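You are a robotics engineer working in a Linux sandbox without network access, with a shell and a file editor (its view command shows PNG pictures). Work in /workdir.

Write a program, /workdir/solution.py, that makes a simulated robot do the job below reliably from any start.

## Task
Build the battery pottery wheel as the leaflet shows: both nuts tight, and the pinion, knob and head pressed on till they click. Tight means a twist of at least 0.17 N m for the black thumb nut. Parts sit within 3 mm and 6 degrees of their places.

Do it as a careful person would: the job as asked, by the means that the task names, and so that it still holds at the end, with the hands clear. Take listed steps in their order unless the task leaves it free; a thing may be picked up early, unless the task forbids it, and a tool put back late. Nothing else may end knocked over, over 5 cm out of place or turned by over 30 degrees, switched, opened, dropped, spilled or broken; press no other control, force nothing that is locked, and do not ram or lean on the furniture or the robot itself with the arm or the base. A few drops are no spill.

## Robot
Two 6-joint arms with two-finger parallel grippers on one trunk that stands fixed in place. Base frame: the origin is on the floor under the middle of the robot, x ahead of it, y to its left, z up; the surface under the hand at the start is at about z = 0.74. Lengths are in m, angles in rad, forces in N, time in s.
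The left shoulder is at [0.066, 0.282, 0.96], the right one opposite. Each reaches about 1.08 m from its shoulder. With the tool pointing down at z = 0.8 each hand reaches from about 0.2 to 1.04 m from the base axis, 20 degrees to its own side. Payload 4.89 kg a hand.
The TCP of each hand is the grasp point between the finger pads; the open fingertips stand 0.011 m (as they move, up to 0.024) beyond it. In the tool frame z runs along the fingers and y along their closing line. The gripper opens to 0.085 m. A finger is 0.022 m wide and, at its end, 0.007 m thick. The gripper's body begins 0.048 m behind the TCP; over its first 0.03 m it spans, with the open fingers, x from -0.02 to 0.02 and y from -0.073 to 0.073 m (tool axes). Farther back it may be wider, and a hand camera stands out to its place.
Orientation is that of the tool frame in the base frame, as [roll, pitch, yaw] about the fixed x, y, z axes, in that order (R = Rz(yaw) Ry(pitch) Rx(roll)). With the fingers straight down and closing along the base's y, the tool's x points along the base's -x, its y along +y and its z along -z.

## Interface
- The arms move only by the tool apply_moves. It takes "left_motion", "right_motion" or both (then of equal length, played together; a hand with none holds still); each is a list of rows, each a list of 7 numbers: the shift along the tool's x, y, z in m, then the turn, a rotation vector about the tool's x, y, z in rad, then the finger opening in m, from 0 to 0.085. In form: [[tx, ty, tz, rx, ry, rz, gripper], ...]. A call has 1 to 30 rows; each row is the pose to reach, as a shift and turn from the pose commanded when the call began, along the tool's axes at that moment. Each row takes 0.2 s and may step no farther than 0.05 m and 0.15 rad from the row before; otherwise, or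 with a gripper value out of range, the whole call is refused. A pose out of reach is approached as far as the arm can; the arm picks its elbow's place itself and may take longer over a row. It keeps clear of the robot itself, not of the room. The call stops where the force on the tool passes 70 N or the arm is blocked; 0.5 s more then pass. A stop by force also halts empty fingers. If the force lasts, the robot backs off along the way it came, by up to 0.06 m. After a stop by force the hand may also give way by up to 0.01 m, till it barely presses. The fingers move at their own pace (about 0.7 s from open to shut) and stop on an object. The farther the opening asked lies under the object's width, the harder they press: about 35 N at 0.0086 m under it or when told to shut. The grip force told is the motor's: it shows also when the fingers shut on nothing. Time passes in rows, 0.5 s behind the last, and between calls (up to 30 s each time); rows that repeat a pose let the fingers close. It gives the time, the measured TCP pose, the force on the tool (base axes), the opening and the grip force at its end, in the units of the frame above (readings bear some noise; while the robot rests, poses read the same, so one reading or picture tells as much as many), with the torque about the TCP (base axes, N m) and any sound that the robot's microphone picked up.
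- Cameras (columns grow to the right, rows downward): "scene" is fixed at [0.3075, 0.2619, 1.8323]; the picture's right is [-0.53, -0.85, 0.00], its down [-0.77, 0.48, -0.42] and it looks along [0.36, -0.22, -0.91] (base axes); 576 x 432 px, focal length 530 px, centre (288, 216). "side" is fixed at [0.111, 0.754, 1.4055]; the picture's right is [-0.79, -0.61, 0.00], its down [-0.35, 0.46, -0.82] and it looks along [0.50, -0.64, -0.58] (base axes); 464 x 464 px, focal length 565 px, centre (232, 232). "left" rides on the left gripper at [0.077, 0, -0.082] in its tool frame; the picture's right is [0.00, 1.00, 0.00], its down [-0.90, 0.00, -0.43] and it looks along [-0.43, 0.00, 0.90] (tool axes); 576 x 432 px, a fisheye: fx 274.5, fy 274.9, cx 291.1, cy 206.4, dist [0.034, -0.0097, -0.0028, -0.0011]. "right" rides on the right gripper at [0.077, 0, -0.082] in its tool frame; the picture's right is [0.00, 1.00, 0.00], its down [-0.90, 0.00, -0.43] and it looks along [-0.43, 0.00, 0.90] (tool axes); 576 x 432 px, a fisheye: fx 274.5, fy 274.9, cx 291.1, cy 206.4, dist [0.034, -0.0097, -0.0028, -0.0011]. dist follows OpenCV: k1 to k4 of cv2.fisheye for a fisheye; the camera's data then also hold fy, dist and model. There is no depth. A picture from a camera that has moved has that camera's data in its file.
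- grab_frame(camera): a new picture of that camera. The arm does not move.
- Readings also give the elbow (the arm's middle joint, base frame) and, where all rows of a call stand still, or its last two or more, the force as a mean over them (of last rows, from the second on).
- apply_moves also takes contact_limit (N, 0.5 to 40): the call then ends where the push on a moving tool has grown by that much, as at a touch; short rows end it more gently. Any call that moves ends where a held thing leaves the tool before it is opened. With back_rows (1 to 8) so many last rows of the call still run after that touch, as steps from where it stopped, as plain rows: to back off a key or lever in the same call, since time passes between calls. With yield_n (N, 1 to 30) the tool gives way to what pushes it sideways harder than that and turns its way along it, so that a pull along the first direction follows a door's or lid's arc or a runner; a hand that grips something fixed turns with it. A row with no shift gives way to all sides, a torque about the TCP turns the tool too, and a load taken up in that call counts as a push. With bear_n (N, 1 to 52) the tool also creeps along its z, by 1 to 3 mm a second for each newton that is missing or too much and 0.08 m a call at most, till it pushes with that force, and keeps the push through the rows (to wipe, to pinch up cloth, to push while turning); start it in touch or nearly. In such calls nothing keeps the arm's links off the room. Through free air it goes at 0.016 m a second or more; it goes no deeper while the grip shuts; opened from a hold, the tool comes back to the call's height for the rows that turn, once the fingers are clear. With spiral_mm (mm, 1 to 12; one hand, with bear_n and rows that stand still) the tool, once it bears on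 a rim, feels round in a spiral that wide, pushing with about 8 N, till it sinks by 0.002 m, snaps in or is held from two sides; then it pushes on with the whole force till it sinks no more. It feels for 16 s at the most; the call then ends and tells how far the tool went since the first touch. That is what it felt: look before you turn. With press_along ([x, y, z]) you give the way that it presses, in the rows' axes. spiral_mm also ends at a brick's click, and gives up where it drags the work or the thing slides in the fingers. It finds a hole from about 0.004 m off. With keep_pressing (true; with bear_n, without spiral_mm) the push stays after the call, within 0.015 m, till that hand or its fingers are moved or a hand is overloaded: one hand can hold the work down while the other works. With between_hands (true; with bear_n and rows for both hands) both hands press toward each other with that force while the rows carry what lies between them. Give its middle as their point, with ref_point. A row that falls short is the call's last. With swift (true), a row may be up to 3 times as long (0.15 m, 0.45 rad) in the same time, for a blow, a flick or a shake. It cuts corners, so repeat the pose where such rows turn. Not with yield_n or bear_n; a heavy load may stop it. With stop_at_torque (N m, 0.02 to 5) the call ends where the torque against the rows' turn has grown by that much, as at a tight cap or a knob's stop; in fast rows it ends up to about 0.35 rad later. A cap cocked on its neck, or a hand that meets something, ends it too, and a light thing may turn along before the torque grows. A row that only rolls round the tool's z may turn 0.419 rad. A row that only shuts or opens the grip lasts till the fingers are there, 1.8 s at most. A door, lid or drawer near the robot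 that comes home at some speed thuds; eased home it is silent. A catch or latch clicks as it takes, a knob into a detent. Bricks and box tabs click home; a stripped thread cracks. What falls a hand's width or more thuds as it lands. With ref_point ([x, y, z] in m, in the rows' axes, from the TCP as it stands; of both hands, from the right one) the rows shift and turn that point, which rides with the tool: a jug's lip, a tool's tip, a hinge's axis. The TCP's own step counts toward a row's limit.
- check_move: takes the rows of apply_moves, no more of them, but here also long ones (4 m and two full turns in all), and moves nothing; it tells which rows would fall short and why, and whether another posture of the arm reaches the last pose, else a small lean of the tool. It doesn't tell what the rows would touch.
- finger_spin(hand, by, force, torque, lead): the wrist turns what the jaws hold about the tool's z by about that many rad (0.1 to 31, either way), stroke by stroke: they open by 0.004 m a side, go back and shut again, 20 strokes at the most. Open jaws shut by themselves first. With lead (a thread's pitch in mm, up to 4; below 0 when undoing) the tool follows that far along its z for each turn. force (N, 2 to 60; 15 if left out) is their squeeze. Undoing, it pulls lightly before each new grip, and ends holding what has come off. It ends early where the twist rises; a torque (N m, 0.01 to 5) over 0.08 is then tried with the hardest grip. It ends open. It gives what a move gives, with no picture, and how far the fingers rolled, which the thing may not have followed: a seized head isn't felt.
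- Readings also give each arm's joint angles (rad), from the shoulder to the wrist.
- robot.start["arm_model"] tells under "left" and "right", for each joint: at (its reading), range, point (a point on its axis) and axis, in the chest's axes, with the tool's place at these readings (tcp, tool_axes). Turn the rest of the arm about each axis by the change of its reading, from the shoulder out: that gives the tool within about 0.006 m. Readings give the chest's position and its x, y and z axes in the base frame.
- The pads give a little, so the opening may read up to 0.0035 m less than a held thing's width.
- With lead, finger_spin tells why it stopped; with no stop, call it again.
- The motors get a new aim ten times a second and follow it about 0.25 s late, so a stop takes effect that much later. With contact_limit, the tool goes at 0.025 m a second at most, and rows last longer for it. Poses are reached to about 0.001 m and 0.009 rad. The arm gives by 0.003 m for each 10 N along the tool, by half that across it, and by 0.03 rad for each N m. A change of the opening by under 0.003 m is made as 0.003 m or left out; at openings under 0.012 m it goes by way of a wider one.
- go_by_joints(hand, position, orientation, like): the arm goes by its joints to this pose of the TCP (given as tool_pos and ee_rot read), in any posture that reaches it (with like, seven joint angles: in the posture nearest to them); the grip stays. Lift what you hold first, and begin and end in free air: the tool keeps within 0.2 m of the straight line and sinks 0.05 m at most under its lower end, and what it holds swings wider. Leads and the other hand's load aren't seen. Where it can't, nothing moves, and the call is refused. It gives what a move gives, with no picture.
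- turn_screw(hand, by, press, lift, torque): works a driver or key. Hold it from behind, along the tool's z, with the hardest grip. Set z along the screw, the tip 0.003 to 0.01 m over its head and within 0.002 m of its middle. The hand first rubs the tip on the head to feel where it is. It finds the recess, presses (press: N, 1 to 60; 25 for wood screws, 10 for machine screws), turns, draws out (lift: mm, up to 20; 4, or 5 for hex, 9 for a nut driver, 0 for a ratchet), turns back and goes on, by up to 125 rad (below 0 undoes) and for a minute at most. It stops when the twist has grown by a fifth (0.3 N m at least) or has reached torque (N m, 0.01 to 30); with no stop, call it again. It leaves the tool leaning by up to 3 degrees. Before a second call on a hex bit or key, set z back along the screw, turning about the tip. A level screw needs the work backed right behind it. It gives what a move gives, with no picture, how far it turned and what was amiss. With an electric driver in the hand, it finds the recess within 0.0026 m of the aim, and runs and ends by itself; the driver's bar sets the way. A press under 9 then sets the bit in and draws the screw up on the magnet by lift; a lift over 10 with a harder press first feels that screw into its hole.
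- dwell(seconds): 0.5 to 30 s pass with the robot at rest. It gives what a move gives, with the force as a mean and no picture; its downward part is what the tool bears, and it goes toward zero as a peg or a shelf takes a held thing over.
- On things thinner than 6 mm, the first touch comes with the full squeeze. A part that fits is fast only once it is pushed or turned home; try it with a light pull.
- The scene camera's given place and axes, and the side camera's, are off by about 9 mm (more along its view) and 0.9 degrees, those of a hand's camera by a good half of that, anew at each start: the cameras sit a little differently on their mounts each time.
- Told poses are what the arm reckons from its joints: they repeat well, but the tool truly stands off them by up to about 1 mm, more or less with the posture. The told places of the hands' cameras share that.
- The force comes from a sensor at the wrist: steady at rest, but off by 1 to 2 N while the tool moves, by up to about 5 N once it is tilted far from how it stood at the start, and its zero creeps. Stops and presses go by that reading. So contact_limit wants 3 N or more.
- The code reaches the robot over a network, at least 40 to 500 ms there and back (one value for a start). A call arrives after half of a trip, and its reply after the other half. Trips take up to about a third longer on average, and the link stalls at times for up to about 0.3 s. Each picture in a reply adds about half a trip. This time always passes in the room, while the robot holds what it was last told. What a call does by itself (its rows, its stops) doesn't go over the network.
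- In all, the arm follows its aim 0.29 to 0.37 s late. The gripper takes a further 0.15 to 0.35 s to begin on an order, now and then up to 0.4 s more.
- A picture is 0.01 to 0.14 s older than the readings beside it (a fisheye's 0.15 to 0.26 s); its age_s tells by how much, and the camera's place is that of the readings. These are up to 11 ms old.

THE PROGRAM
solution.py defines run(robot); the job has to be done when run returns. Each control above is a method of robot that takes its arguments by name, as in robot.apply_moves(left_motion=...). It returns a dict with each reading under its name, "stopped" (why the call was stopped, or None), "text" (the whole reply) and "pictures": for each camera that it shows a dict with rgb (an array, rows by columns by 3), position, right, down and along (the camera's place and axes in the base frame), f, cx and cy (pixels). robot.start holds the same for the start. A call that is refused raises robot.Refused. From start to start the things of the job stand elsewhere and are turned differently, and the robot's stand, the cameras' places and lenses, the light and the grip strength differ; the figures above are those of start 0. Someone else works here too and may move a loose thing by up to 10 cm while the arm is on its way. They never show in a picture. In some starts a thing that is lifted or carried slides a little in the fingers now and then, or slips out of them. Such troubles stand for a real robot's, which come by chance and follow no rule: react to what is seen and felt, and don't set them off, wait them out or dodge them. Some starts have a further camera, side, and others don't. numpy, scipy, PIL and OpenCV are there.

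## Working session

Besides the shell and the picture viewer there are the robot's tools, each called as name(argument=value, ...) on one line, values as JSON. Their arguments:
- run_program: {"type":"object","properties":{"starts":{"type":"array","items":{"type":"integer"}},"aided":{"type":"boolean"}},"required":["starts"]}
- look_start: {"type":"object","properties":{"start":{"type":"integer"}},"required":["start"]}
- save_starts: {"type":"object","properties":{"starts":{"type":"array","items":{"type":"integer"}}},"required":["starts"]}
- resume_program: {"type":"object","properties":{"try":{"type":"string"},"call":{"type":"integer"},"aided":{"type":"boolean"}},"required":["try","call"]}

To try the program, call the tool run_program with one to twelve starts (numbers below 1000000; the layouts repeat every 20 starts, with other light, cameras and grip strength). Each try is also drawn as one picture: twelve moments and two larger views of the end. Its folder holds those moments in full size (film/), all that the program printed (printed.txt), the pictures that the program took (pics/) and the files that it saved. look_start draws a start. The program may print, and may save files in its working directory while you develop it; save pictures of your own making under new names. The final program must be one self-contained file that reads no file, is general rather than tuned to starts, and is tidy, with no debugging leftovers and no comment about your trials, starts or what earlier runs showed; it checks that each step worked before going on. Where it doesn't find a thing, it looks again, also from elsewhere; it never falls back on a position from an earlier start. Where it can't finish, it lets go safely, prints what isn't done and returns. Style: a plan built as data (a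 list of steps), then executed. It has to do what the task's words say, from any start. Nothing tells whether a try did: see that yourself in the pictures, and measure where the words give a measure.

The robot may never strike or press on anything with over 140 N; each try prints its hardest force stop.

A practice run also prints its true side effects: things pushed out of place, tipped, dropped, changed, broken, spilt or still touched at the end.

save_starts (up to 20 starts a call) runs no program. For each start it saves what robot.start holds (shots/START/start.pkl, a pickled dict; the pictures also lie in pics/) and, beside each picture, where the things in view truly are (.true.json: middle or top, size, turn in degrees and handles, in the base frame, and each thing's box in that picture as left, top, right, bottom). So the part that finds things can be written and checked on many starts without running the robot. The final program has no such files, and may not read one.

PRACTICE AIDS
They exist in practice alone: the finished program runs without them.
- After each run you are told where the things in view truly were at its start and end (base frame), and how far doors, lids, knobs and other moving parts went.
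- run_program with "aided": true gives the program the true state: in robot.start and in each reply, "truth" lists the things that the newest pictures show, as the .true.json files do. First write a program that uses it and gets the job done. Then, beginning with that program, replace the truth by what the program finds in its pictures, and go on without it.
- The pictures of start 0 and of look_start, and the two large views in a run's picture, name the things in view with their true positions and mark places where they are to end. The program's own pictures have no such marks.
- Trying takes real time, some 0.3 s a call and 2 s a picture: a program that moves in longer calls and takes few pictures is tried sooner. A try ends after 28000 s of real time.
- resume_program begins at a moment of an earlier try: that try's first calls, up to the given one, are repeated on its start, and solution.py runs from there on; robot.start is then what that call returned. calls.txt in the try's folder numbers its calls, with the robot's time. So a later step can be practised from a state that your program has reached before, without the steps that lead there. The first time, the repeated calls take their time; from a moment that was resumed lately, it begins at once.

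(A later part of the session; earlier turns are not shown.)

```bash
cd /workdir; cat dev/src/50_hand.py dev/src/60_planning.py
```

```text
# ---------------------------------------------------------------- the hands

WIDE_OPEN = 0.085
LONGEST_SPAN = 0.812        # from the shoulder to the first wrist joint
WRIST_RANGE = 2.95
JOINT_RADIUS = 0.07
CAMERA_AND_WRIST = [box('black', 72, 0, 76, 70, -135, -70), box('black', 0, 0, 130, 130, -310, -160)]


class Trouble(Exception):
    """Something went wrong with a step, which can be tried again."""


class Lost(Trouble):
    """A thing is not where it was taken to be."""

    def __init__(self, part, pose):
        super().__init__(f'the {part.name} is not where it should be')
        self.part, self.near = part, pose[:2, 3]


class Hopeless(Exception):
    """The job cannot be finished."""


@dataclass
class Load:
    part: Part
    held: np.ndarray        # the part's pose in the tool frame
    width: float            # of the jaws on it
    place: np.ndarray       # a pose of the tool at which it can be put on the table
    skewed: bool = False


def tool_axes(heading, lean=0.0):
    """Fingers down, the camera looking toward `heading` and the fingertips leaning that way."""
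    return rot([0, 0, heading]) @ rot([0, -lean, 0]) @ np.diag([-1.0, 1.0, -1.0])


def plumb(tool):
    return frame(tool[:3, 3], tool_axes(np.arctan2(-tool[0, 1], tool[1, 1])))


def clearance(boxes, pose, points):
    """Least distance from the points to boxes that stand at a pose."""
    local = carry(inv(pose), points)
    local = local[(abs(local[:, :2]) < 0.2).all(1)]
    return min(solid.distance(local).min() for solid in boxes) if len(local) else 1


def over_table(boxes, pose):
    """Height of the boxes' lowest corner over the table."""
    return carry(pose, np.concatenate([rim for solid in boxes for rim in solid.rims]))[:, 2].min() - TABLE


class Hand:
    """One arm with its gripper and camera. `pose` is the commanded pose of the TCP."""

    def __init__(self, robot, name):
        self.robot, self.name = robot, name
        self.side = 1 if name == 'left' else -1
        self.shoulder = np.array([0.06, 0.42 * self.side, 0.96])
        self.rest = frame((0.38, 0.56 * self.side, 1.0), tool_axes(0))
        self.mount = np.eye(4)      # from the camera's told pose to its true one
        self.height_error = 0.0     # of the told poses, against the table
        self.brackets = []          # the camera's told pose in the tool frame, from each picture
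        self.heard = ''             # all sounds since this was last cleared
        self.load = None
        self.read(robot.start)
        self.pose = self.measured
        self.opening = min(self.width, WIDE_OPEN)

    def read(self, reply):
        self.reply = reply
        self.width = reply[f'{self.name}_gripper_width']
        self.heard += str(reply.get('heard', ''))

    @property
    def measured(self):
        axes = Rotation.from_euler('xyz', self.reply[f'{self.name}_ee_rot']).as_matrix()
        return raised(frame(self.reply[f'{self.name}_tool_pos'], axes), -self.height_error)

    def look(self):
        picture = self.robot.grab_frame(camera=self.name)['pictures'][self.name]
        told = raised(told_pose(picture), -self.height_error)
        self.brackets.append(inv(self.measured) @ told)
        bracket = np.mean(self.brackets, axis=0)
        u, _, vt = np.linalg.svd(bracket[:3, :3])
        self.pose = told @ inv(frame(bracket[:3, 3], u @ vt))
        return View(picture, told, self.mount, self.pose, min(self.width, WIDE_OPEN))

    def outward(self, point):
        return np.arctan2(point[1] - self.shoulder[1], point[0] - self.shoulder[0])

    def posture(self, pose):
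        """At a pose: the points along the wrist from the hand to the forearm, the arm's bearing and its last joint's turn."""
        last = backed(pose, 0.242)[:3, 3]
        bearing = self.outward(last) + self.side * np.arcsin(min(1, 0.134 / norm((last - self.shoulder)[:2])))
        across = np.array([-np.sin(bearing), np.cos(bearing), 0])
        link = unit(np.cross(pose[:3, 2], across))
        middle = last - 0.1 * link
        joints = np.array([last, middle, middle - across * ((last - self.shoulder) @ across)])
        return joints, bearing, np.arctan2(link @ pose[:3, 1], -link @ pose[:3, 0])

    def span(self, pose):
        return norm(self.posture(pose)[0][-1] - self.shoulder)

    def reaches(self, pose):
        return (self.span(pose) < LONGEST_SPAN - 2 * MM and abs(self.posture(pose)[2]) < WRIST_RANGE
                and pose[1, 3] * self.side > -0.3)

    def nearest_reached(self, pose):
        """The pose, drawn toward the shoulder as far as is needed to reach it."""
        inward = frame((*unit(self.shoulder[:2] - pose[:2, 3]) * 3 * MM, 0))
        while self.span(pose) > LONGEST_SPAN:
            pose = inward @ pose
        return pose

    def room(self, pose, opening, points):
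        """Least distance from the points to the hand at a pose, or from its wrist to the table."""
        joints = self.posture(pose)[0]
        nearest = min(norm(points[::3] - joint, axis=1).min(initial=joint[2] - TABLE) for joint in joints)
        return min(clearance(gripper(opening) + CAMERA_AND_WRIST, pose, points), nearest - JOINT_RADIUS)

    def free_room(self, pose, points):
        """The same for the hand as it is now, and for what it holds."""
        beside_load = clearance(self.load.part.bounds, pose @ self.load.held, points) if self.load else 1
        return min(self.room(pose, max(self.opening, self.width), points), beside_load)

    def between(self, start, end, step=0.047):
        """Poses in rows' distance along the straight way from one pose to another, within the wrist's range."""
        (_, bearing0, twist0), (_, bearing1, twist1) = self.posture(start), self.posture(end)
        shift, swing = end[:3, 3] - start[:3, 3], bearing1 - twist1 - bearing0 + twist0
        swing += wrap(yaw_of(plumb(end)) - yaw_of(plumb(start)) - swing)
        rest = turn_of(inv(upright(0, 0, 0, swing) @ start) @ end)
        count = int(max(norm(shift) / step, (abs(swing) + norm(rest)) / 0.14)) + 1
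        return [frame(start[:3, 3] + t * shift, rot([0, 0, t * swing]) @ start[:3, :3] @ rot(t * rest))
                for t in np.arange(1, count + 1) / count]

    def play(self, poses, **options):
        """Goes through the poses; returns why the motion was stopped, or None."""
        for first in range(0, len(poses), 22):
            start, batch = self.pose, poses[first:first + 22]
            rows = [[*map(float, (*step[:3, 3], *turn_of(step), self.opening))] for step in inv(start) @ np.array(batch)]
            self.read(self.robot.apply_moves(**{f'{self.name}_motion': rows}, **options))
            error = inv(batch[-1]) @ self.measured
            short = norm(error[:3, 3]) > 6 * MM or norm(turn_of(error)) > 0.05
            self.pose = self.measured if short or self.reply['stopped'] or 'bear_n' in options else batch[-1]
            self.check_hold()
            if self.reply['stopped'] or short and 'bear_n' not in options:
                return self.reply['stopped'] or 'the arm fell short'
        return None

    def move(self, *poses, step=0.047, **options):
        """Goes straight from pose to pose, with a halt at each corner."""
        rows, start = [], self.pose
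        for pose in poses:
            rows += rows[-1:] + self.between(start, pose, step)
            start = pose
        return self.play(rows, **options)

    def go(self, *poses, **options):
        """Like move, through free air."""
        stopped = self.move(*poses, **options)
        if stopped:
            raise Trouble(f'the {self.name} hand did not get where it was sent: {stopped}')

    def bear(self, poses, force, **options):
        """Goes through the poses while it presses straight down."""
        return self.play(poses, bear_n=force, press_along=[*map(float, -self.pose[2, :3])], **options)

    def withdraw(self, pose):
        """Goes to a pose after pressing; the first move only takes the push off."""
        self.move(self.nearest_reached(pose))
        self.pose = self.measured
        self.go(self.nearest_reached(pose))

    def check_hold(self):
        if not self.load:
            return
        part, change = self.load.part, abs(self.width - self.load.width)
        if self.width < min(self.load.width - 3 * MM, 3 * MM):
            self.load = None
            raise Lost(part, self.pose)
        if change > 2.5 * MM:
            self.load.width, self.load.skewed = self.width, True
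            raise Trouble(f'the {part.name} has turned in the fingers')

    def set_opening(self, opening):
        self.opening = float(np.clip(opening, 0, WIDE_OPEN))
        self.play([self.pose])


# ---------------------------------------------------------------- choosing grips

FINGER_ROOM = 12 * MM       # by which the jaws stand wider than a part that they go round
HOVER = 20 * MM             # of the fingertips over a part that is looked at
STEEP = np.cos(63 * DEG)    # the tool never points less steeply down than this


@dataclass
class Way:
    """How a hand moves a part: the poses of the tool where it grips and where it lets go."""
    cost: float = np.inf
    hand: Hand = None
    width: float = 0
    pick: np.ndarray = None
    place: np.ndarray = None
    play: float = FINGER_ROOM       # of the jaws round the part as it is picked


def cheapest(ways):
    return min(ways, key=lambda way: way.cost, default=Way())


def clear_of(part, pose, tool, width):
    """The tool drawn back from a grip until its fingertips are well over the part."""
    tips = backed(tool, -tip_reach(width))
    return backed(tool, (carry(pose, part.cloud)[:, 2].max() + HOVER - tips[2, 3]) / -tool[2, 2])


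def grip_cost(hand, tool, width, rise, points, play=FINGER_ROOM):
    """How awkward a grip is; infinite where the hand would hit something or cannot rise from it.

    With the least play, fingers that might graze a neighbour are allowed, at a high cost.
    """
    if not (hand.reaches(tool) and hand.reaches(raised(tool, rise))):
        return np.inf
    room = hand.room(tool, width + play, points)
    if room < (play - 8 * MM) / 2.6 or over_table(gripper(width) + CAMERA_AND_WRIST, tool) < MM:
        return np.inf
    tight = 0.02 / min(room, 0.02) if room > MM else 60 - 40 * room / MM
    span, twist = hand.span(tool), abs(hand.posture(tool)[2])
    return tight + 0.25 * twist + 2 * (twist > 2.6) + span + 60 * max(0, span - 0.78)


def grips(part, pose, lean):
    """The tool poses that hold an upright part by its first handle; the second half is the first turned round."""
    handle = part.handles[0]
    jaws = np.arange(0, 180, 15) if handle.jaws is None else np.array(handle.jaws)
    tips = carry(pose, np.array([handle.x, 0, part.tips + 11 * np.sin(lean)]) * MM)
    return [backed(frame(tips, tool_axes(yaw_of(pose) + turn * DEG, lean)), tip_reach(handle.width * MM))
            for turn in np.r_[jaws - 90, jaws + 90]]


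def upright_way(hand, part, source, target, rise, lean, points):
    """The best way for a hand to move an upright part by its first handle, given how far it must rise from the target."""
    width, picks, places = part.handles[0].width * MM, grips(part, source, lean), grips(part, target, lean)
    costs = np.add.outer([grip_cost(hand, pick, width, part.height - part.tips * MM + HOVER, points) for pick in picks],
                         [grip_cost(hand, place, width, rise, points) for place in places])
    if part.keyed:
        same = np.eye(len(picks), dtype=bool)
        costs[~(same | np.roll(same, len(picks) // 2, 0) & (part.period == 180))] = np.inf
    i, j = np.unravel_index(costs.argmin(), costs.shape)
    return Way(costs[i, j] + 20 * lean, hand, width, picks[i], places[j])


def approaches(part, up):
    """(rank, width, point, tool axes) in the part's frame: across each handle and, last, from end to end."""
    for rank, handle in enumerate(part.handles):
        turns = (np.arctan2(up[1], up[0]) / DEG + np.arange(0, 360, 15) if handle.jaws is None
                 else np.add.outer(handle.jaws, (-90, 90)).ravel())
        for turn, lean in product(turns, range(-180, 180, 10)):
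            axes = tool_axes(turn * DEG, lean * DEG)
            along = axes[:, 1] if handle.jaws is None else np.array([1, 0, 0])
            for x in {handle.x, -handle.x if handle.jaws is None else handle.x}:
                yield rank, handle.width * MM, (x * along + (0, 0, handle.height)) * MM, axes
    for turn, lean in product((0, np.pi), range(-180, 180, 15)):
        yield 3, part.height, part.middle, rot([np.pi / 2, 0, 0]) @ tool_axes(turn, lean * DEG)


def holds(part, pose):
    """(cost, width, tool pose in the part's frame) of the grips from above on a part that lies in any way."""
    up = pose[2, :3]
    for rank, width, point, axes in approaches(part, up):
        askew, steepness = abs(up @ axes[:, 1]), -up @ axes[:, 2]
        if askew > 0.6 or steepness < STEEP:
            continue
        for depth, offset in product((8, 4, 1), (0, 4, -4, 8, -8)):
            hold = backed(frame(point + axes @ (offset, 0, depth) * MM, axes), tip_reach(width))
            if (over_table(gripper(width) + CAMERA_AND_WRIST, pose @ hold) > MM
                    and clearance(gripper(width + 3 * MM), hold, part.cloud) > MM
                    and clearance(gripper(width + FINGER_ROOM), hold, part.cloud) > 1.5 * MM):
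                yield 2 * rank + 6 / depth + abs(offset) / 4 + 8 * askew + 4 * (1 - steepness), width, hold


def stance(part, hold, width, lying):
    """(cost, pose at the origin of the table) in which a held part is put down as nearly upright as the hold allows.

    What cannot be stood up in one go is laid down so that it stays; if need be, just as it is `lying`.
    """
    tilts = [(4 * tilt / part.rights, tilt) for tilt in np.linspace(0, part.rights, 5)]
    tilts += [(20 + rest / 6, rest) for rest in part.rests]
    options = [(cost, frame(axes=rot(hold[:3, 1] * sign * tilt * DEG)))
               for cost, tilt in tilts for sign in (1, -1) if abs(hold[2, 1]) < 0.5]
    options.append((55, frame(axes=lying[:3, :3])))
    for cost, pose in options:
        steepness = -pose[2, :3] @ hold[:3, 2]
        if steepness > STEEP:
            pose[2, 3] = TABLE - carry(pose, part.cloud)[:, 2].min()
            if over_table(gripper(width) + CAMERA_AND_WRIST, pose @ hold) > 1.5 * MM:
                return cost + 4 * (1 - steepness), pose
    return np.inf, None


@lru_cache(20)
def righting_holds(part, up):
    """Some (width, hold) by which a part that lies on the table with this direction up can be brought nearer to upright."""
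    pose = frame(axes=rot(unit(np.cross(up, (1e-9, 0, 1))) * np.arccos(up[2])))
    pose[2, 3] = TABLE - carry(pose, part.cloud)[:, 2].min()
    found = {}
    for _, width, hold in holds(part, pose):
        stand = stance(part, hold, width, pose)[1]
        if stand is not None and lean_of(stand) < lean_of(pose) - 0.1:
            found.setdefault((width, *hold[:3, :3].round(2).ravel()), (width, hold))
    return list(found.values())


def way_to_table(hands, part, source, usable, spots, points, suits):
    """A way to put a part, by one of the usable holds, on the first spot that has room and at which its pose `suits`."""
    near, lying = points[norm(points - source[:3, 3], axis=1) < 0.45], settled(part, source)
    choices, failed = [], set()
    for cost, width, hold in usable:
        extra, stand = stance(part, hold, width, lying)
        for hand in hands if stand is not None else ():
            for play in FINGER_ROOM / np.array([1, 2, 3]):
                awkward = grip_cost(hand, source @ hold, width, 0.04, near, play)
                if awkward < np.inf:
                    choices.append((cost + extra + awkward + 0.06 / play, Way(0, hand, width, source @ hold, play=play), hold, stand))
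                if awkward < 8:
                    break
    for _, way, hold, stand in sorted(choices, key=lambda choice: choice[0]):
        kind = way.hand, *(stand @ hold)[2, :3].round(1)
        for x, y in spots if kind not in failed else ():
            targets = [upright(x, y, 0, yaw * DEG) @ stand for yaw in range(0, 360, 20)]
            places = [(grip_cost(way.hand, target @ hold, way.width, 0.04, points), target) for target in targets
                      if way.hand.reaches(target @ hold) and clearance(part.bounds, target, points) > 10 * MM]
            for way.cost, target in sorted(places, key=lambda place: place[0])[:3]:
                if way.cost < np.inf and suits(target):
                    way.place = target @ hold
                    return way
        failed.add(kind)
    return Way()
```

```bash
cd /workdir; cat dev/src/65_bench.py
```

```text
# ---------------------------------------------------------------- what stands where

SURE = 0.13                 # least rating at which a part counts as seen
LIKELY = 0.045              # the same for one that is known to have gone astray
PILE = 0.13                 # no fallen part lies higher than this over the table


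class Bench:
    """The table and the poses of all things whose place is known."""

    def __init__(self):
        self.table = None       # its outline
        self.loose = {}         # in the base frame; the chassis and the leaflet are among them
        self.mounted = {}       # in the frame of the chassis

    def pose_of(self, part):
        return self.loose[CHASSIS] @ self.mounted[part] if part in self.mounted else self.loose[part]

    def things(self, without=()):
        parts = [*self.loose, *(self.mounted if CHASSIS in self.loose else ())]
        return [(part, self.pose_of(part)) for part in parts if part not in without]

    def missing(self):
        parts = [CHASSIS] + [step.part for step in PLAN]
        return [part for part in parts if part not in self.loose and part not in self.mounted]

    def points(self, without=()):
        """Points on everything that a hand could run into."""
        return cloud_of(self.things(without))

    def around(self, part, pose):
        return neighbours(self.things(), part, pose)

    def backdrops(self, views):
        return [Backdrop(view, self.things(), self.table) for view in views]

    def grid(self, low, high, step, headway=0.0):
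        """A lattice that fills a box, and which of its points are over the table and over what stands on it."""
        points = lattice(low, high, step)
        lowest = points[:, :, :1]
        heights = headroom(lowest.reshape(-1, 3), self.things()).reshape(lowest.shape[:3]) + points[..., 2] - low[2]
        return points, (inland(self.table, lowest) > 0) & (heights > headway)

    def spots(self, part, source):
        """Places on the table that have room for a part, the handiest first."""
        grid = lattice(self.table.min(0), self.table.max(0), 0.025).reshape(-1, 2)
        grid = grid[inland(self.table, grid) > part.radius + 0.04]
        room = cKDTree(self.points([part])[:, :2]).query(grid)[0] - part.high[1]
        costs = norm(grid - source[:2, 3], axis=1) + 1.5 * norm(grid - (0.6, 0), axis=1) - 6 * np.minimum(room, 0.05)
        return grid[[i for i in np.argsort(costs) if room[i] > 15 * MM][:80]]

    def seat(self, step, present=None):
        """Where a step's part has to go, turned as little as may be from its present pose."""
        part, seat = step.part, self.loose[CHASSIS] @ step.seat
        if step.onto in self.mounted:
            home = next(earlier.seat for earlier in PLAN if earlier.part is step.onto)
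            seat[:2, 3] = (self.pose_of(step.onto) @ inv(home) @ step.seat)[:2, 3]
        wanted, yaw = yaw_of(seat), yaw_of(seat if present is None else present)
        if step.meshes:
            other = self.pose_of(step.meshes)
            toward = np.arctan2(*(other - seat)[1::-1, 3])
            wanted = toward + part.period * (DEG / 2 - (yaw_of(other) - toward - np.pi) / step.meshes.period)
        if part.keyed or step.meshes:
            yaw += wrap(wanted - yaw, part.period * DEG)
        return upright(*seat[:3, 3], yaw)

    def lined_up(self, step, pose, distance, lean):
        """Whether a step's part is in its seat or straight over it, within a distance and a lean."""
        seat = self.seat(step, pose)
        turned = step.part.keyed and abs(wrap(yaw_of(pose) - yaw_of(seat))) > 4 * DEG
        return apart(pose, seat) < distance and lean_of(pose) < lean and not turned

    def sight(self, views, part, distance, **options):
        """(rating, pose) of a part within about a distance of its known pose."""
        pose = self.pose_of(part)
        return rate(views, part, pose, freedom(part, pose, distance), self.around(part, pose), **options)

    def sight_wheel(self, views):
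        """Measures where the chassis with all its parts stands; tells whether it is about where it was."""
        model = [(part.solids, self.pose_of(part)) for part in (CHASSIS, *self.mounted)]
        others = neighbours(self.loose.items(), CHASSIS, self.loose[CHASSIS])
        pose, support = fit(views, model, [0.004, 0.004, 0, 0, 0, 0.05], others, reaches=WIDE_REACHES)
        note('chassis', support, inv(self.loose[CHASSIS]) @ pose)
        if support > 0.2:
            self.loose[CHASSIS] = pose
        return support > 0.2

    def forget_gone(self, views):
        """Strikes out the loose things whose places these views show well, but without them; tells whether there were any."""
        gone = []
        for part, pose in self.loose.items():
            others = neighbours(self.loose.items(), part, pose) if part is CHASSIS else self.around(part, pose)
            good = [view for view in views if view.shows(carry(pose, part.cloud[::5]), others).mean() > 0.85
                    and unit(view.eye - pose[:3, 3])[2] > 0.7]
            if not good or part is LEAFLET or part is CHASSIS and COVER in self.missing():
                continue
            least = SURE / 2 if standing(pose) else LIKELY / 4
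            if not (self.sight_wheel(good) if part is CHASSIS else self.sight(good, part, 0.003)[0] > least):
                note('gone', part.name)
                gone.append(part)
        for part in gone:
            del self.loose[part]
        return bool(gone)

    def enter(self, matches, least):
        """Enters the good ones among (rating, pose, part), each part and each place once."""
        for rating, pose, part in sorted(matches, key=lambda match: -match[0]):
            taken = any(norm(carry(at, thing.middle) - carry(pose, part.middle)) < 9 * MM
                        for thing, at in self.loose.items() if thing.colour == part.colour)
            if rating > least and part not in self.loose and not taken:
                self.loose[part] = pose
                note('found', part.name, rating, pose)

    def find_standing(self, views, parts):
        """Looks in the views for parts that stand upright on the table."""
        known, backdrops, matches = self.things(), self.backdrops(views), []
        for part in parts:
            shown = COVER if part is CHASSIS and COVER in self.mounted else part
            within = np.eye(4) if shown is part else self.mounted[shown]
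            level = TABLE + within[2, 3] + shown.core[2]
            if part is LEAFLET:
                points, yaws = lattice((0.95, -0.2, level), (1.1, 0.2, level), 0.15).reshape(-1, 3), [0]
            else:
                grid = self.grid((*self.table.min(0), level), (*self.table.max(0), level), max(3 * MM, part.radius / 12))
                points = candidates(backdrops, shown, *grid, 3 if part.radius > 0.04 else 6)
                yaws = np.arange(0, part.period, 20) * DEG if part.keyed else [0]
            for point in points:
                rating, pose = match_standing(backdrops, shown, point, yaws, known)
                matches.append((rating, pose @ inv(within), part))
        self.enter(matches, SURE)

    def traces(self, views, part, count, near=None, reach=0.0):
        """(rating, pose) of a part in any pose at the likeliest points round a place or anywhere on the table."""
        known, backdrops = self.things(), self.backdrops(views)
        low, high = (self.table.min(0), self.table.max(0)) if near is None else (near - reach, near + reach)
        step, size = max(3 * MM, part.radius / 10, (high - low).max() / 180), norm(part.high - part.middle)
        points, allowed = self.grid((*low, TABLE + 4 * MM), (*high, TABLE + PILE), step, 3 * MM)
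        distance = cKDTree(self.points([LEAFLET])).query(points, distance_upper_bound=size)[0]
        allowed &= (distance > 3 * MM) & (np.minimum(distance, points[..., 2] - TABLE) < size)
        on_wheel = (abs(carry(inv(self.loose[CHASSIS]), points)) < CHASSIS.high + (0, 0, 1)).all(-1)
        points = [point for region in (on_wheel, ~on_wheel)
                  for point in candidates(backdrops, part, points, allowed & region, count)]
        matches = [match_fallen(backdrops, part, point, known) for point in points]
        note('traces', part.name, *[x for point, match in zip(points, matches) for x in (point * 1000, match[0])])
        return sorted(matches, key=lambda match: -match[0])

    def identify(self, views, part, near):
        """Looks in close views of a place for a part, or another missing one of its colour."""
        alike = {other.name: other for other in [*self.missing(), part] if other.colour == part.colour}
        self.enter([(*match, other) for other in alike.values()
                    for match in self.traces(views, other, 2, near, 0.02 + part.radius)[:1]], LIKELY)
```

```bash
cd /workdir; sed -n 1,240p dev/src/70_builder.py
```

```text
# ---------------------------------------------------------------- doing the job

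TRIES = 10
CARRY_HEIGHT = 0.08         # over the table; clears every loose part
NUT_TORQUE = 0.24
NUT_RUN = 38                # rad that a nut turns from the top of its stud until it is tight


class Builder:
    def __init__(self, robot):
        self.robot = robot
        self.hands = [Hand(robot, name) for name in ('left', 'right')]
        self.bench = Bench()
        self.setbacks = 0       # in the present step

    # Moving about.

    def travel(self, hand, target):
        """Goes to a pose by the lowest way that is clear, with the other hand out of the way."""
        for other in self.hands:
            if other is not hand and target is not hand.rest and apart(other.pose, other.rest) > 0.02:
                self.travel(other, other.rest)
        points, ends, opening = self.bench.points(), (hand.pose, target), max(hand.opening, hand.width)
        leaning = max(pose[2, 2] for pose in ends) > -np.cos(20 * DEG)

        def way_at(height):
            corners = [raised(pose, height - pose[2, 3]) for pose in ends]
            corners[1:1] = [plumb(corner) for corner in corners if leaning]
            corners = [hand.nearest_reached(corner) for corner in corners]
            return corners, corners[:1] + [pose for a, b in zip(corners, corners[1:]) for pose in hand.between(a, b, 0.015)]

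        def underside(pose):
            under_load = over_table(hand.load.part.bounds, pose @ hand.load.held) if hand.load else 1
            return min(over_table(gripper(opening) + CAMERA_AND_WRIST, pose), under_load)

        lowest, best = max(pose[2, 3] for pose in ends), (-np.inf, None)
        if leaning or apart(*ends) > 0.015:
            lowest += max(0, CARRY_HEIGHT - min(map(underside, way_at(lowest)[1])))
        for height in lowest + np.arange(0, 0.2, 0.02):
            corners, way = way_at(height)
            best = max(best, (min(hand.free_room(pose, points) for pose in way), corners), key=lambda choice: choice[0])
            if best[0] > 15 * MM:
                break
        stops = [*best[1], target]
        hand.go(*[stop for stop, before in zip(stops, [hand.pose] + stops) if norm(stop - before) > 1e-6] or [target],
                step=0.028 if hand.load else 0.047)

    def look_from(self, hand, pose):
        """A view from a pose, or from as near to it as the hand can safely come."""
        points, pose = self.bench.points(), hand.nearest_reached(pose)
        while hand.free_room(pose, points) < (8 if hand.load else 15) * MM and pose[2, 3] < TABLE + 0.35:
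            pose = hand.nearest_reached(raised(pose, 0.01))
        self.travel(hand, pose)
        return hand.look()

    # Looking.

    def sweep(self, hand, shift=0.0):
        """Views of a hand's half of the table from high up."""
        hand.opening = WIDE_OPEN
        return [self.look_from(hand, frame((x - shift, (y - 2 * shift) * hand.side, 1.04), tool_axes(5 * shift)))
                for x, y in ((0.57, 0.4), (0.78, 0.4), (0.78, 0.12), (0.57, 0.12))]

    def inspect(self, point, distance):
        """Views of a point from three sides."""
        hand = min(self.hands, key=lambda hand: norm(hand.shoulder - point) + 0.1 * (apart(hand.pose, hand.rest) < 0.02))
        hand.opening = WIDE_OPEN
        return [self.look_from(hand, backed(frame(point, tool_axes(hand.outward(point) + turn * DEG)), distance))
                for turn in (-85, 0, 85)]

    def calibrate(self, hand, views):
        """Finds how the hand's camera sits on its mount, with further views of the chassis from three sides."""
        middle = raised(self.bench.loose[CHASSIS], 15 * MM)[:3, 3]
        for turn, lean in ((-75, -10), (0, 20), (75, 0)):
            axes = tool_axes(hand.outward(middle) + turn * DEG, lean * DEG)
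            views.append(self.look_from(hand, frame(middle - axes @ [-0.018, 0, 0.117], axes)))
        pose, support = fit(views, [(CHASSIS.solids, self.bench.loose[CHASSIS])], [0.01, 0.01, MM, 0, 0, 0.1],
                            reaches=(10, 8, 6, 4, 3, 2, 1.5, 1, 1), mount_spread=[0.005, 0.005, 0.01, 0.012, 0.012, 0.012])
        note('calibrated', hand.name, support, inv(views[0].told) @ views[0].pose, pose[2, 3] - TABLE)
        if support < 0.4:
            raise Trouble('the chassis did not stay where it was seen')
        error = pose[2, 3] - TABLE
        hand.mount, hand.height_error = inv(views[0].told) @ views[0].pose, hand.height_error + error
        hand.pose, self.bench.loose[CHASSIS] = raised(hand.pose, -error), raised(pose, -error)
        for view in views:
            view.pose = raised(view.pose, -error)

    def survey(self):
        """Calibrates both cameras and finds everything on the table."""
        bench, views = self.bench, []
        for hand in self.hands:
            for attempt in range(3):
                own = self.sweep(hand, 0.03 * attempt)
                bench.table = table_outline(views + own)
                bench.loose.pop(CHASSIS, None)
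                bench.find_standing(own, [part for part in (CHASSIS, LEAFLET) if part not in bench.loose])
                if CHASSIS in bench.loose and self.attempt(self.calibrate, hand, own):
                    break
            else:
                raise Hopeless('the chassis was not found')
            views += own
        bench.table = table_outline(views)
        bench.loose.pop(LEAFLET, None)
        bench.find_standing(views, [LEAFLET])
        for _ in range(2):
            bench.find_standing(views, bench.missing())
        self.attempt(self.track_down, views)

    def hunt(self, views, near):
        """Takes a close look at each trace of a missing part that the views show."""
        bench = self.bench
        if CHASSIS not in bench.loose:
            bench.find_standing(views, [CHASSIS])
        for part in bench.missing() if CHASSIS in bench.loose else ():
            for rating, pose in bench.traces(views, part, 3, near, 0.2)[:2] if part not in bench.loose else ():
                if rating > LIKELY / 3 and part not in bench.loose:
                    point = carry(pose, part.core)
                    bench.identify(self.inspect(point, 0.085 + part.radius), part, point[:2])
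                    bench.enter([(rating, pose, part)], 2 * LIKELY)

    def track_down(self, views, near=None):
        """Looks for what is missing, and for what the views show to have left its place."""
        self.hunt(views, near)
        if self.bench.forget_gone(views):
            self.hunt(views, near)

    def search(self, wanted):
        """Looks all over the table and on the wheel, if need be from several places, until the wanted things are known."""
        bench = self.bench
        for attempt in range(4):
            if not set(wanted) & set(bench.missing()):
                return
            if attempt == 1 and CHASSIS in bench.loose:
                middle = bench.loose[CHASSIS][:3, 3]
                self.track_down(self.inspect(middle, 0.17), middle[:2])
            else:
                self.track_down([view for hand in self.hands for view in self.sweep(hand, 0.02 * attempt)])
        for part in set(wanted) & set(bench.missing()):
            raise Hopeless(f'the {part.name} was not found')

    # Handling.

    def take(self, part, way):
        """Looks at a part from close by, grips it and measures how it sits in the fingers."""
        bench, hand, known = self.bench, way.hand, self.bench.loose[part]
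        hand.opening = way.width + way.play
        self.travel(hand, hand.nearest_reached(clear_of(part, known, way.pick, way.width)))
        view = hand.look()
        rating, pose = bench.sight([view], part, 0.005, reaches=WIDE_REACHES) if standing(known) else bench.sight([view], part, MM)
        note('see ' + part.name, rating, inv(known) @ pose, show=(view, part, pose))
        if rating < (SURE if standing(known) else LIKELY) / 2 ** self.setbacks:
            raise Lost(part, bench.loose.pop(part))
        turns = part.keyed or not standing(known)
        grip = (pose @ inv(known) if turns else frame((pose - known)[:3, 3])) @ way.pick
        del bench.loose[part]
        hand.move(backed(clear_of(part, pose, grip, way.width), -HOVER / 2), grip, contact_limit=6)
        if norm((hand.measured - grip)[:3, 3]) > 2.5 * MM:
            raise Lost(part, pose)
        hand.set_opening(0)
        if abs(hand.width - way.width) > 3.5 * MM:
            raise Lost(part, pose)
        view = hand.look()
        pose, support = fit([view], [(part.solids, pose)], freedom(part, pose, MM, 0.03), bench.around(part, pose))
        hand.load = Load(part, inv(hand.pose) @ pose, hand.width, grip if standing(known) else way.place)
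        note('held', support, hand.width, hand.load.held, show=(view, part, pose))

    def release(self, hand):
        load, hand.load = hand.load, None
        hand.set_opening(load.width + FINGER_ROOM)
        hand.withdraw(clear_of(load.part, hand.measured @ load.held, hand.measured, load.width))

    def put_down(self, hand):
        """Puts the held part on the table."""
        load = hand.load
        self.travel(hand, hand.nearest_reached(raised(load.place, 25 * MM)))
        hand.move(raised(load.place, 15 * MM), raised(load.place, -10 * MM), contact_limit=5)
        pose = hand.measured @ load.held
        note('put down', pose[:3, 3] * 1000, float(lean_of(pose) / DEG))
        self.release(hand)
        if lean_of(pose) > 12 * DEG or load.skewed:
            raise Lost(load.part, pose)
        self.bench.loose[load.part] = upright(*pose[:2, 3], TABLE, yaw_of(pose))

    def follow_slide(self, hand, view):
        """Measures whether the held part has slid down in the fingers, and allows for that."""
        part, pose = hand.load.part, hand.pose @ hand.load.held
        others = self.bench.around(part, pose)
        colour_match(view, part, pose, others)
        fits = [fit([view], [(part.solids, raised(pose, -slide * MM))], [0, 0, 0.003, 0, 0, 0], others) for slide in (0, 3, 6)]
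        found, support = max(fits, key=lambda result: result[1])
        note('load', *[x for f, s in fits for x in (s, (f[2, 3] - pose[2, 3]) * 1000)], show=(view, part, found))
        if found[2, 3] < pose[2, 3] - 1.5 * MM and support > 0.12:
            hand.load.held = inv(hand.pose) @ found

    # Putting a part in.

    def way_to_seat(self, step, source):
        points, seat = self.bench.points([step.part]), self.bench.seat(step)
        return cheapest(upright_way(hand, step.part, source, seat, step.rise, lean, points)
                        for hand in self.hands for lean in step.leans)

    def line_up(self, hand, step, place):
        """Brings the held part over its seat; gives the seat as it is measured from there."""
        bench, load, views = self.bench, hand.load, []
        for aside in (step.part.radius + 5 * MM, 0):
            over = raised(bench.seat(step, place @ load.held), step.rise) @ inv(load.held)
            if aside:
                views.append(self.look_from(hand, frame(-aside * plumb(over)[:3, 0]) @ raised(over, 15 * MM)))
            else:
                self.travel(hand, hand.nearest_reached(over))
                views.append(hand.look())
            self.follow_slide(hand, views[-1])
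            views[-1].screens.append((step.part.solids, hand.pose @ load.held))
            if not bench.sight_wheel(views):
                raise Lost(CHASSIS, bench.loose.pop(CHASSIS))
        if step.onto is not CHASSIS:
            pose = bench.pose_of(step.onto)
            pose = fit(views, [(step.onto.solids, pose)], freedom(step.onto, pose, 0.3 * MM, 0.005), bench.around(step.onto, pose))[0]
            note('onto', inv(bench.pose_of(step.onto)) @ pose)
            bench.mounted[step.onto] = inv(bench.loose[CHASSIS]) @ pose
        seat = bench.seat(step, hand.pose @ load.held)
        hand.go(raised(seat, step.rise - GAP / 2) @ inv(load.held))
        return seat

    def lower(self, hand, step, seat):
        """Lowers the held part onto its seat and, if it catches on something, works it in."""
        def height():
            return (hand.measured @ hand.load.held)[2, 3] - seat[2, 3]

        def twist():
            turns = np.array([1, 2, 1, 0, -1, -2, -1, 0]) * step.part.period * DEG / 4 if step.part.period <= 90 else np.array([1, 0, -1, 0]) * 2 * DEG
            axis = frame(seat[:3, 3])
            hand.bear([axis @ upright(0, 0, 0, turn) @ inv(axis) @ hand.pose for turn in turns], 6)

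        if not hand.move(raised(seat, -6 * MM) @ inv(hand.load.held), contact_limit=8, step=3 * MM):
            raise Trouble(f'the {step.part.name} met nothing in its place')
        note('down', inv(seat) @ hand.measured @ hand.load.held)
        remedies = [lambda: hand.bear([hand.pose] * 4, 12), lambda: self.follow_slide(hand, hand.look()),
                    twist if step.part.period else None, lambda: hand.bear([hand.pose] * 3, 12, spiral_mm=3)]
        for remedy in filter(None, remedies):
```

```bash
cd /workdir; sed -n 241,461p dev/src/70_builder.py
```

```text
            if height() > step.slack:
                remedy()
                note('felt', inv(seat) @ hand.measured @ hand.load.held)
        if height() > step.slack:
            hand.withdraw(raised(hand.measured, step.rise - height()))
            raise Trouble(f'the {step.part.name} did not go in')

    def click(self, hand, part, seat):
        """Presses a part on until it clicks: in the grip, and if that slips, with the fingertips."""
        if 'snap' not in hand.heard:
            hand.bear([hand.pose] * 6, 22)
        note('pressed', hand.heard)
        self.release(hand)
        if 'snap' not in hand.heard:
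            axes = hand.pose[:3, :3]
            corner = (-11 * MM * np.sign(np.round(axes[2, 0], 1)), 0, tip_reach(0))
            touch = frame(carry(seat, (0, 0, part.height)) - axes @ corner, axes)
            hand.set_opening(0)
            hand.move(raised(touch, 10 * MM), raised(touch, -3 * MM), contact_limit=6)
            for force in (20, 30, 40):
                if 'snap' not in hand.heard:
                    hand.bear([hand.pose] * 6, force)
                    note('pressed', force, hand.heard)
            hand.withdraw(raised(touch, HOVER))
            hand.set_opening(part.handles[0].width * MM + FINGER_ROOM)
        if 'snap' not in hand.heard:
            raise Lost(part, seat)

    def spin(self, hand, turn):
        """Turns a nut by the fingers; gives how far they rolled."""
        hand.read(self.robot.finger_spin(hand=hand.name, by=turn, force=20, lead=float(np.sign(turn)),
                                         torque=NUT_TORQUE if turn > 0 else 2 * NUT_TORQUE))
        hand.pose = hand.measured
        note('spun', hand.reply['fingers rolled'], hand.reply['stopped'], hand.width, hand.reply[f'{hand.name}_finger_force'])
        return abs(float(hand.reply['fingers rolled']))

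    def tighten(self, hand, part, seat):
        """Runs a nut down its stud and tightens it."""
        width, hand.load, rolled = hand.load.width, None, 0
        while rolled < 2 * NUT_RUN:
            rolled += self.spin(hand, 25)
            if hand.reply['stopped']:
                break
        tight = 'torque asked for' in hand.reply['text'] and rolled > 0.65 * NUT_RUN
        hand.opening = hand.width
        hand.withdraw(clear_of(part, seat, hand.pose, width))
        if not tight:
            raise Lost(part, seat)

    def unscrew(self, hand):
        """Takes the gripped nut off its stud."""
        load, hand.load = hand.load, None
        for _ in range(4):
            self.spin(hand, -25)
            if hand.width < load.width + 2 * MM:
                hand.load = load
                return
        hand.opening = hand.width
        raise Hopeless('a nut is stuck on its stud')

    def finish(self, hand, step, seat):
        """Takes the held part from over its seat into it, lets go and checks that it is there."""
        bench, part = self.bench, step.part
        hand.heard = ''
        self.lower(hand, step, seat)
        if step.finish == 'set':
            self.release(hand)
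        else:
            {'click': self.click, 'tighten': self.tighten}[step.finish](hand, part, seat)
        view = hand.look()
        bench.mounted[part] = inv(bench.loose[CHASSIS]) @ seat
        if not bench.sight_wheel([view]):
            if step.finish == 'set':
                del bench.mounted[part]
            raise Lost(CHASSIS, bench.loose.pop(CHASSIS))
        pose = bench.pose_of(part)
        colour_match(view, part, pose, bench.around(part, pose))
        rating, pose = bench.sight([view], part, 0.002)
        support = fit([view], [(part.solids, pose)], freedom(part, pose, 0.002), bench.around(part, pose), reaches=(1,))[1]
        note('placed', rating, support, inv(bench.pose_of(part)) @ pose, show=(view, part, pose))
        if bench.lined_up(step, pose, 2.5 * MM, DEG):
            bench.mounted[part] = inv(bench.loose[CHASSIS]) @ pose
        elif step.finish == 'set':
            del bench.mounted[part]
            raise Lost(part, seat)

    def restand(self, step, on_stud):
        """Stands a part up at a place from which a hand can take it to its seat."""
        bench, part = self.bench, step.part
        source, points = bench.loose[part], bench.points([part])

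        def suits(pose):
            if lean_of(pose) < part.rights * DEG + 0.01:
                return self.way_to_seat(step, upright(*pose[:2, 3], TABLE, yaw_of(pose))).cost < np.inf
            return any(grip_cost(hand, pose @ hold, width, 0.04, points) < np.inf
                       for width, hold in righting_holds(part, tuple(pose[2, :3].round(3))) for hand in self.hands)

        choices = ([(0, part.handles[0].width * MM, hold) for hold in grips(part, np.eye(4), 0)] if on_stud
                   else holds(part, source))
        way = way_to_table(self.hands, part, source, choices, bench.spots(part, source), points, suits)
        if way.cost == np.inf:
            raise Hopeless(f'no hand can take the {part.name} to its place')
        note('relay', part.name, way.hand.name, way.width, way.play, np.degrees(np.arccos(-way.pick[2, 2])), np.degrees(np.arccos(-way.place[2, 2])), way.place[:3, 3] * 1000)
        self.take(part, way)
        way.hand.load.place = way.place
        if on_stud:
            self.unscrew(way.hand)
        self.put_down(way.hand)

    def pull_wheel(self, seat):
        """Draws the wheel a little nearer, by the cover's boss or by a pillar."""
        bench, chassis = self.bench, self.bench.loose[CHASSIS]
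        handles = ([(COVER, bench.pose_of(COVER))] if COVER in bench.mounted else
                   [(PILLAR, chassis @ frame((x * MM, y * MM, 0))) for x, y in STUDS])
        others, points = bench.points([CHASSIS, *bench.mounted]), bench.points([COVER] * (COVER in bench.mounted))
        hand = min(self.hands, key=lambda hand: norm(hand.shoulder - seat[:3, 3]))
        for turn in (0, 25, -25, 50, -50):
            shift = frame(rot([0, 0, hand.outward(seat[:3, 3]) + turn * DEG]) @ (-0.03, 0, 0))
            way = cheapest(upright_way(hand, part, pose, pose, 0, lean, points) for part, pose in handles for lean in LEANS)
            if way.cost < np.inf and clearance(CHASSIS.bounds, shift @ chassis, others) > 4 * MM:
                hand.opening = way.width + FINGER_ROOM
                self.travel(hand, hand.nearest_reached(backed(way.pick, 0.055)))
                if not bench.sight_wheel([hand.look()]):
                    raise Lost(CHASSIS, bench.loose.pop(CHASSIS))
                grip = bench.loose[CHASSIS] @ inv(chassis) @ way.pick
                hand.go(backed(grip, 0.045), grip, contact_limit=6)
                hand.set_opening(0)
                hand.move(shift @ grip, contact_limit=15)
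                bench.loose[CHASSIS] = frame((*(hand.measured - grip)[:2, 3], 0)) @ bench.loose[CHASSIS]
                hand.set_opening(way.width + FINGER_ROOM)
                hand.withdraw(backed(hand.pose, 0.055))
                if not bench.sight_wheel([hand.look()]):
                    raise Lost(CHASSIS, bench.loose.pop(CHASSIS))
                return
        raise Hopeless('the wheel stands out of reach')

    def advance(self, step):
        """Does whatever comes next toward a step."""
        bench, part = self.bench, step.part
        self.search([CHASSIS, part])
        source = bench.loose[part]
        seat = bench.seat(step, source)
        height = source[2, 3] - seat[2, 3]
        entered = bench.lined_up(step, source, 4 * MM, 20 * DEG) and -4 * MM < height < step.rise
        if entered:
            bench.loose[part] = raised(seat, height)
        there = self.way_to_seat(step, seat)
        if entered and step.finish == 'set' and height < step.slack and bench.lined_up(step, source, 2.5 * MM, 6 * DEG):
            del bench.loose[part]
            bench.mounted[part] = inv(bench.loose[CHASSIS]) @ seat
        elif there.cost == np.inf:
            self.pull_wheel(seat)
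        elif entered and (step.finish == 'click' or step.finish == 'set' and self.setbacks % 2):
            there.pick = raised(there.place, height)
            self.take(part, there)
            self.finish(there.hand, step, seat)
        elif not standing(source) or (way := self.way_to_seat(step, source)).cost == np.inf:
            self.restand(step, entered and step.finish == 'tighten')
        else:
            note('way', part.name, way.hand.name, way.cost, np.arccos(-way.pick[2, 2]))
            self.take(part, way)
            self.finish(way.hand, step, self.line_up(way.hand, step, way.place))

    # Troubles.

    def free_hands(self):
        """Puts down what the hands hold and draws them back from the work."""
        for hand in self.hands:
            if hand.load:
                self.put_down(hand)
            elif hand.opening == 0 or hand.pose[2, 3] < TABLE + 0.15:
                hand.set_opening(max(hand.opening, hand.width + FINGER_ROOM))
                hand.withdraw(backed(hand.measured, 0.05))

    def attempt(self, action, *arguments):
        """Tries an action. After a trouble, frees the hands and looks for what went astray."""
        troubles = []
        while len(troubles) < 4:
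            try:
                if not troubles:
                    action(*arguments)
                    return True
                self.free_hands()
                lost = [trouble for trouble in troubles if isinstance(trouble, Lost)]
                for near in [trouble.near for trouble in lost[-1:]]:
                    self.track_down(self.inspect(np.array([*near, TABLE]), 0.2), near)
                return False
            except Trouble as trouble:
                note('TROUBLE', trouble)
                troubles.append(trouble)
        raise Hopeless(str(troubles[-1]))

    def carry_out(self, step):
        self.setbacks = 0
        for _ in range(TRIES):
            self.setbacks += not self.attempt(self.advance, step)
            if step.part in self.bench.mounted:
                return
        raise Hopeless(f'the {step.part.name} could not be put in')

    def stand_back(self):
        try:
            self.free_hands()
            for hand in self.hands:
                self.travel(hand, hand.rest)
        except (Trouble, self.robot.Refused) as reason:
            print(f'The hands could not be cleared: {reason}')


def run(robot):
    builder = Builder(robot)
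    try:
        builder.survey()
        for step in PLAN:
            builder.carry_out(step)
    except (Hopeless, Trouble, robot.Refused) as reason:
        left = [step.part.name for step in PLAN if step.part not in builder.bench.mounted]
        print(f'Stopped: {reason}. Not put in: {", ".join(left)}.')
    else:
        print('The pottery wheel is built.')
    builder.stand_back()
```

```bash
cd /workdir; cat dev/harness.py dev/exp.py dev/build.sh dev/brief.sh; cat solution.py; cat tmp/ed.py
```

```text
"""Development wrapper: logs notes, calls and views."""
import os; os.environ['OMP_NUM_THREADS']=os.environ['OPENBLAS_NUM_THREADS']='1'
import sys,pickle,time,traceback; sys.path.insert(0,'/workdir/dev')
import off, wheel, numpy as np, cv2
from off import six
STATE={'clock':0,'n':0,'pics':0,'truth':{}}
ALL=[wheel.CHASSIS,wheel.LEAFLET]+[st.part for st in wheel.PLAN]
def fmt(a):
    if isinstance(a,np.ndarray): return str((six(a) if a.shape==(4,4) else a).round(1)).replace('  ',' ').replace('  ',' ')
    if isinstance(a,float): return f'{a:.4g}' if abs(a)<0.1 else f'{a:.2f}'
    return str(a)[:70]
def note(*a,show=None):
    if a[0]=='found' and STATE['n']>30:
        p=next(q for q in ALL if q.name==a[1]); mid=wheel.carry(a[3],p.middle)
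        ts=[t for t in STATE['truth'].values() if off.NAMES.get(t['name']) is p or 'nut' in t['name'] and 'nut' in p.name]
        if ts:
            t=min(ts,key=lambda t:np.linalg.norm(t['centre']-mid)); a=(*a,'lean',float(np.degrees(wheel.lean_of(a[3]))),'| err',(mid-t['centre'])*1000,'tilt',t.get('tilt'))
    with open('notes.txt','a') as f: f.write(f"[{STATE['n']} {STATE['clock']:.0f}s p{STATE['pics']}] "+' '.join(fmt(x) for x in a)+'\n')
    if show:
        os.makedirs('ov',exist_ok=True); v,p,T=show
        cv2.imwrite(f"ov/{STATE['pics']:03d}_{p.name.replace(' ','')}.jpg",off.overlay(v,p.solids,T,300,margin=14)[...,::-1])
wheel.note=note
class Spy:
    def __init__(s,r): s.r=r; s.start=r.start; s.Refused=r.Refused; s.see(r.start)
    def see(s,o):
        for t in o.get('truth') or []: STATE['truth'][t['name'] if 'nut' not in t['name'] else (round(t['centre'][0],2),round(t['centre'][1],2))]=t
    def __getattr__(s,n):
        def call(**k):
            o=getattr(s.r,n)(**k); STATE['n']+=1; STATE['clock']=o.get('clock',STATE['clock']); s.see(o)
            if n=='grab_frame': STATE['pics']+=1; STATE['last']=o.get('truth')
            else:
                h='left' if 'left_motion' in k or k.get('hand')=='left' else 'right'
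                extra=[l for l in o['text'].split('\n') if not l.startswith(('left','right','chest','clock'))]
                ks=[x for x in o if not x.startswith(('left','right','chest')) and x not in('clock','text','stopped','pictures','truth')]
                with open('calls.log','a') as f: f.write(f"[{STATE['n']} {STATE['clock']:.1f}] {n} {h} { {a:(b if 'motion' not in a else len(b)) for a,b in k.items()} } p={o[h+'_tool_pos']} F={o[h+'_force']} M={o[h+'_wrist_torque']} w={o[h+'_gripper_width']} g={o[h+'_finger_force']} {extra} {ks}\n")
            return o
        return call
VIEWS=[]
_look=wheel.Hand.look
def look(self):
    v=_look(self)
    if self.load:
        for t in STATE.get('last') or []:
            if (off.NAMES.get(t['name']) is self.load.part or 'nut' in t['name'] and 'nut' in self.load.part.name) and t['centre'][2]>0.775 and np.linalg.norm(t['centre']-v.tool[:3,3])<0.08:
                note('   truth in hand',(wheel.carry(np.linalg.inv(v.tool),t['centre'])-wheel.carry(self.load.held,self.load.part.middle))*1000,'tilt',t.get('tilt'))
    VIEWS.append(dict(n=STATE['pics'],call=STATE['n'],hand=self.name,pose=v.pose,told=v.told,tool=v.tool,w=self.width,focal=v.focal,centre=v.centre,dist=v.distortion,truth=STATE.get('last'))); return v
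wheel.Hand.look=look
def run(robot,body=None):
    t0=time.time(); c0=time.process_time()
    try: (body or wheel.run)(Spy(robot))
    except Exception as e: print('EXC',repr(e),traceback.extract_tb(e.__traceback__)[-1][1:3]); traceback.print_exc(file=open('trace.txt','w'))
    pickle.dump(VIEWS,open('views.pkl','wb'))
    print('sim',STATE['clock'],'real',round(time.time()-t0),'cpu',round(time.process_time()-c0),'pics',STATE['pics'])

CK={}
_attempt=wheel.Builder.attempt
def attempt(self,*a):
    b=self.bench
    CK[STATE['n']]=dict(loose={ALL.index(p):T.copy() for p,T in b.loose.items()},mounted={ALL.index(p):T.copy() for p,T in b.mounted.items()},table=b.table,
        hands=[dict(mount=h.mount,height_error=h.height_error,brackets=list(h.brackets),pose=h.pose,opening=h.opening) for h in self.hands],pics=STATE['pics'])
    pickle.dump(CK,open('ck.pkl','wb'))
    return _attempt(self,*a)
wheel.Builder.attempt=attempt
def restore(builder,run,call):
    c=pickle.load(open(f'/workdir/runs/{run}/ck.pkl','rb'))[call]; b=builder.bench
    b.loose={ALL[i]:T for i,T in c['loose'].items()}; b.mounted={ALL[i]:T for i,T in c['mounted'].items()}; b.table=c['table']
    for h,d in zip(builder.hands,c['hands']): h.__dict__.update(d)
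    STATE['n']=call; STATE['pics']=c['pics']
"""Practice drops: the program lets each part go on purpose, to try its recovery."""
import harness, wheel, numpy as np
from wheel import *
from harness import note, STATE
def install(rng,share=1.0,only=None):
    done=set(); orig=Builder.line_up
    def line_up(self,hand,step,place):
        part=step.part
        if part not in done and (only is None or part.name in only):
            done.add(part)
            if rng.random()<share:
                load=hand.load
                over=raised(self.bench.seat(step,place@load.held),step.rise+20*MM)@inv(load.held)
                t=1.0 if rng.random()<0.45 else rng.uniform(0.1,0.95)
                lean=rng.choice([0,0,15,35])*DEG; a=rng.uniform(0,6.28)
                start=hand.pose; way=hand.between(start,over,0.005); tgt=way[int(t*(len(way)-1))].copy()
                tgt[2,3]=max(over[2,3],start[2,3]+0.08); tgt[:2,3]+=rng.uniform(-0.03,0.03,2)
                if part is COVER: lean=0
                tgt[:3,:3]=rot(lean*np.array([np.cos(a),np.sin(a),0]))@tgt[:3,:3]
                pts=self.bench.points()
                while min(hand.room(tgt,load.width+0.012,pts),clearance(part.bounds,tgt@load.held,pts))<0.012: tgt=raised(tgt,0.005)
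                tgt=hand.nearest_reached(tgt)
                self.travel(hand,tgt)
                note('DROP',part.name,float(t),float(lean/DEG),(tgt@load.held)[:3,3]*1000,'in chassis',(inv(self.bench.loose[CHASSIS])@tgt@load.held)[:3,3]*1000)
                hand.load=None; hand.opening=min(0.085,load.width+0.014)
                d=unit(np.r_[(over-start)[:2,3],0])*0.008
                hand.play([hand.nearest_reached(frame(d*k)@tgt) for k in (1,2,3,4)]); hand.set_opening(0)
                hand.load=load; hand.check_hold()
        return orig(self,hand,step,place)
    Builder.line_up=line_up
def steps(builder,last=None):
    for step in PLAN:
        if step.part in builder.bench.mounted: continue
        needs=[p for p in (step.onto,step.meshes,SLEEVE if step.part is IDLER else None,BEARING if step.part is SPINDLE_GEAR else None,COVER if PLAN.index(step)>8 else None) if p not in (None,CHASSIS)]
        if any(p not in builder.bench.mounted for p in needs): print('skip',step.part.name); continue
        try: builder.carry_out(step)
        except (Hopeless,Trouble) as e: note('FAILED',step.part.name,e); print('FAILED',step.part.name,e,STATE['n'])
        if step.part.name==last: break
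    builder.stand_back()
def drops(seed=0,share=1.0,only=None,last=None):
    def body(robot):
        install(np.random.default_rng([seed,int(abs(robot.start['left_tool_pos'][0])*1e4)]),share,only)
        builder=Builder(robot); builder.survey(); steps(builder,last)
    return body
def resume(run,call,last=None,**drop):
    def body(robot):
        if drop: install(np.random.default_rng(drop.pop('seed',0)),**drop)
        builder=Builder(robot); harness.restore(builder,run,call); steps(builder,last)
    return body
#!/bin/sh
cat /workdir/dev/src/[0-9]*.py > /workdir/dev/wheel.py
#!/bin/sh
# brief.sh run [from call] [to call]
awk -v a=${2:-31} -v b=${3:-9999} '{n=substr($1,2)+0; if(n>=a&&n<=b)print}' /workdir/runs/$1/notes.txt | grep -E "DROP|TROUBLE|FAILED|found|relay|gone|put down" | sed 's/ is not where it should be/ LOST/; s/\[ */[/g; s/  */ /g; s/\. / /g' | cut -c1-${4:-170}
import sys; sys.path.insert(0,'/workdir/dev')
import harness, wheel, pickle
from wheel import *
def run(robot):
    rng=np.random.default_rng(0); out=[]
    for name in ('left','right'):
        H=Hand(robot,name); n=0
        while n<150:
            P=frame((rng.uniform(0.5,0.85),rng.uniform(-0.25,0.3)*H.side,rng.uniform(0.765,0.8)),tool_axes(rng.uniform(0,6.3),rng.choice([-1,1])*rng.uniform(30,80)*DEG))
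            if not H.reaches(P) or not H.reaches(raised(P,0.04)) or H.room(P,0.04,np.zeros((0,3)))<0.001 or over_table(gripper(0.03)+CAMERA_AND_WRIST,P)<0.001: continue
            n+=1
            up=raised(P,0.1); way=[H.nearest_reached(plumb(up)),H.nearest_reached(up),P]
            mid=H.between(H.pose,way[0]); way=[mid[len(mid)//3],mid[2*len(mid)//3]]+way
            rows=[[*map(float,(*s[:3,3],*turn_of(s),0.085))] for s in inv(H.pose)@np.array(way)]
            try: o=robot.check_move(**{name+'_motion':rows}); t=o['text']
            except robot.Refused as e: t='REF '+str(e); o={}
            out.append((name,P,t))
    print(o.keys()); pickle.dump(out,open('check.pkl','wb'))
def sub(path,a,b,n=1):
    path=path if '/' in path else __import__('glob').glob(f'/workdir/dev/src/{path}*')[0]
    s=open(path).read(); assert s.count(a)>=1,(path,a); open(path,'w').write(s.replace(a,b) if n==0 else s.replace(a,b,n))
def between(path,a,b,new):
    path=path if '/' in path else __import__('glob').glob(f'/workdir/dev/src/{path}*')[0]
    s=open(path).read(); i=s.index(a); j=s.index(b,i) if b else len(s); open(path,'w').write(s[:i]+new+s[j:])
```

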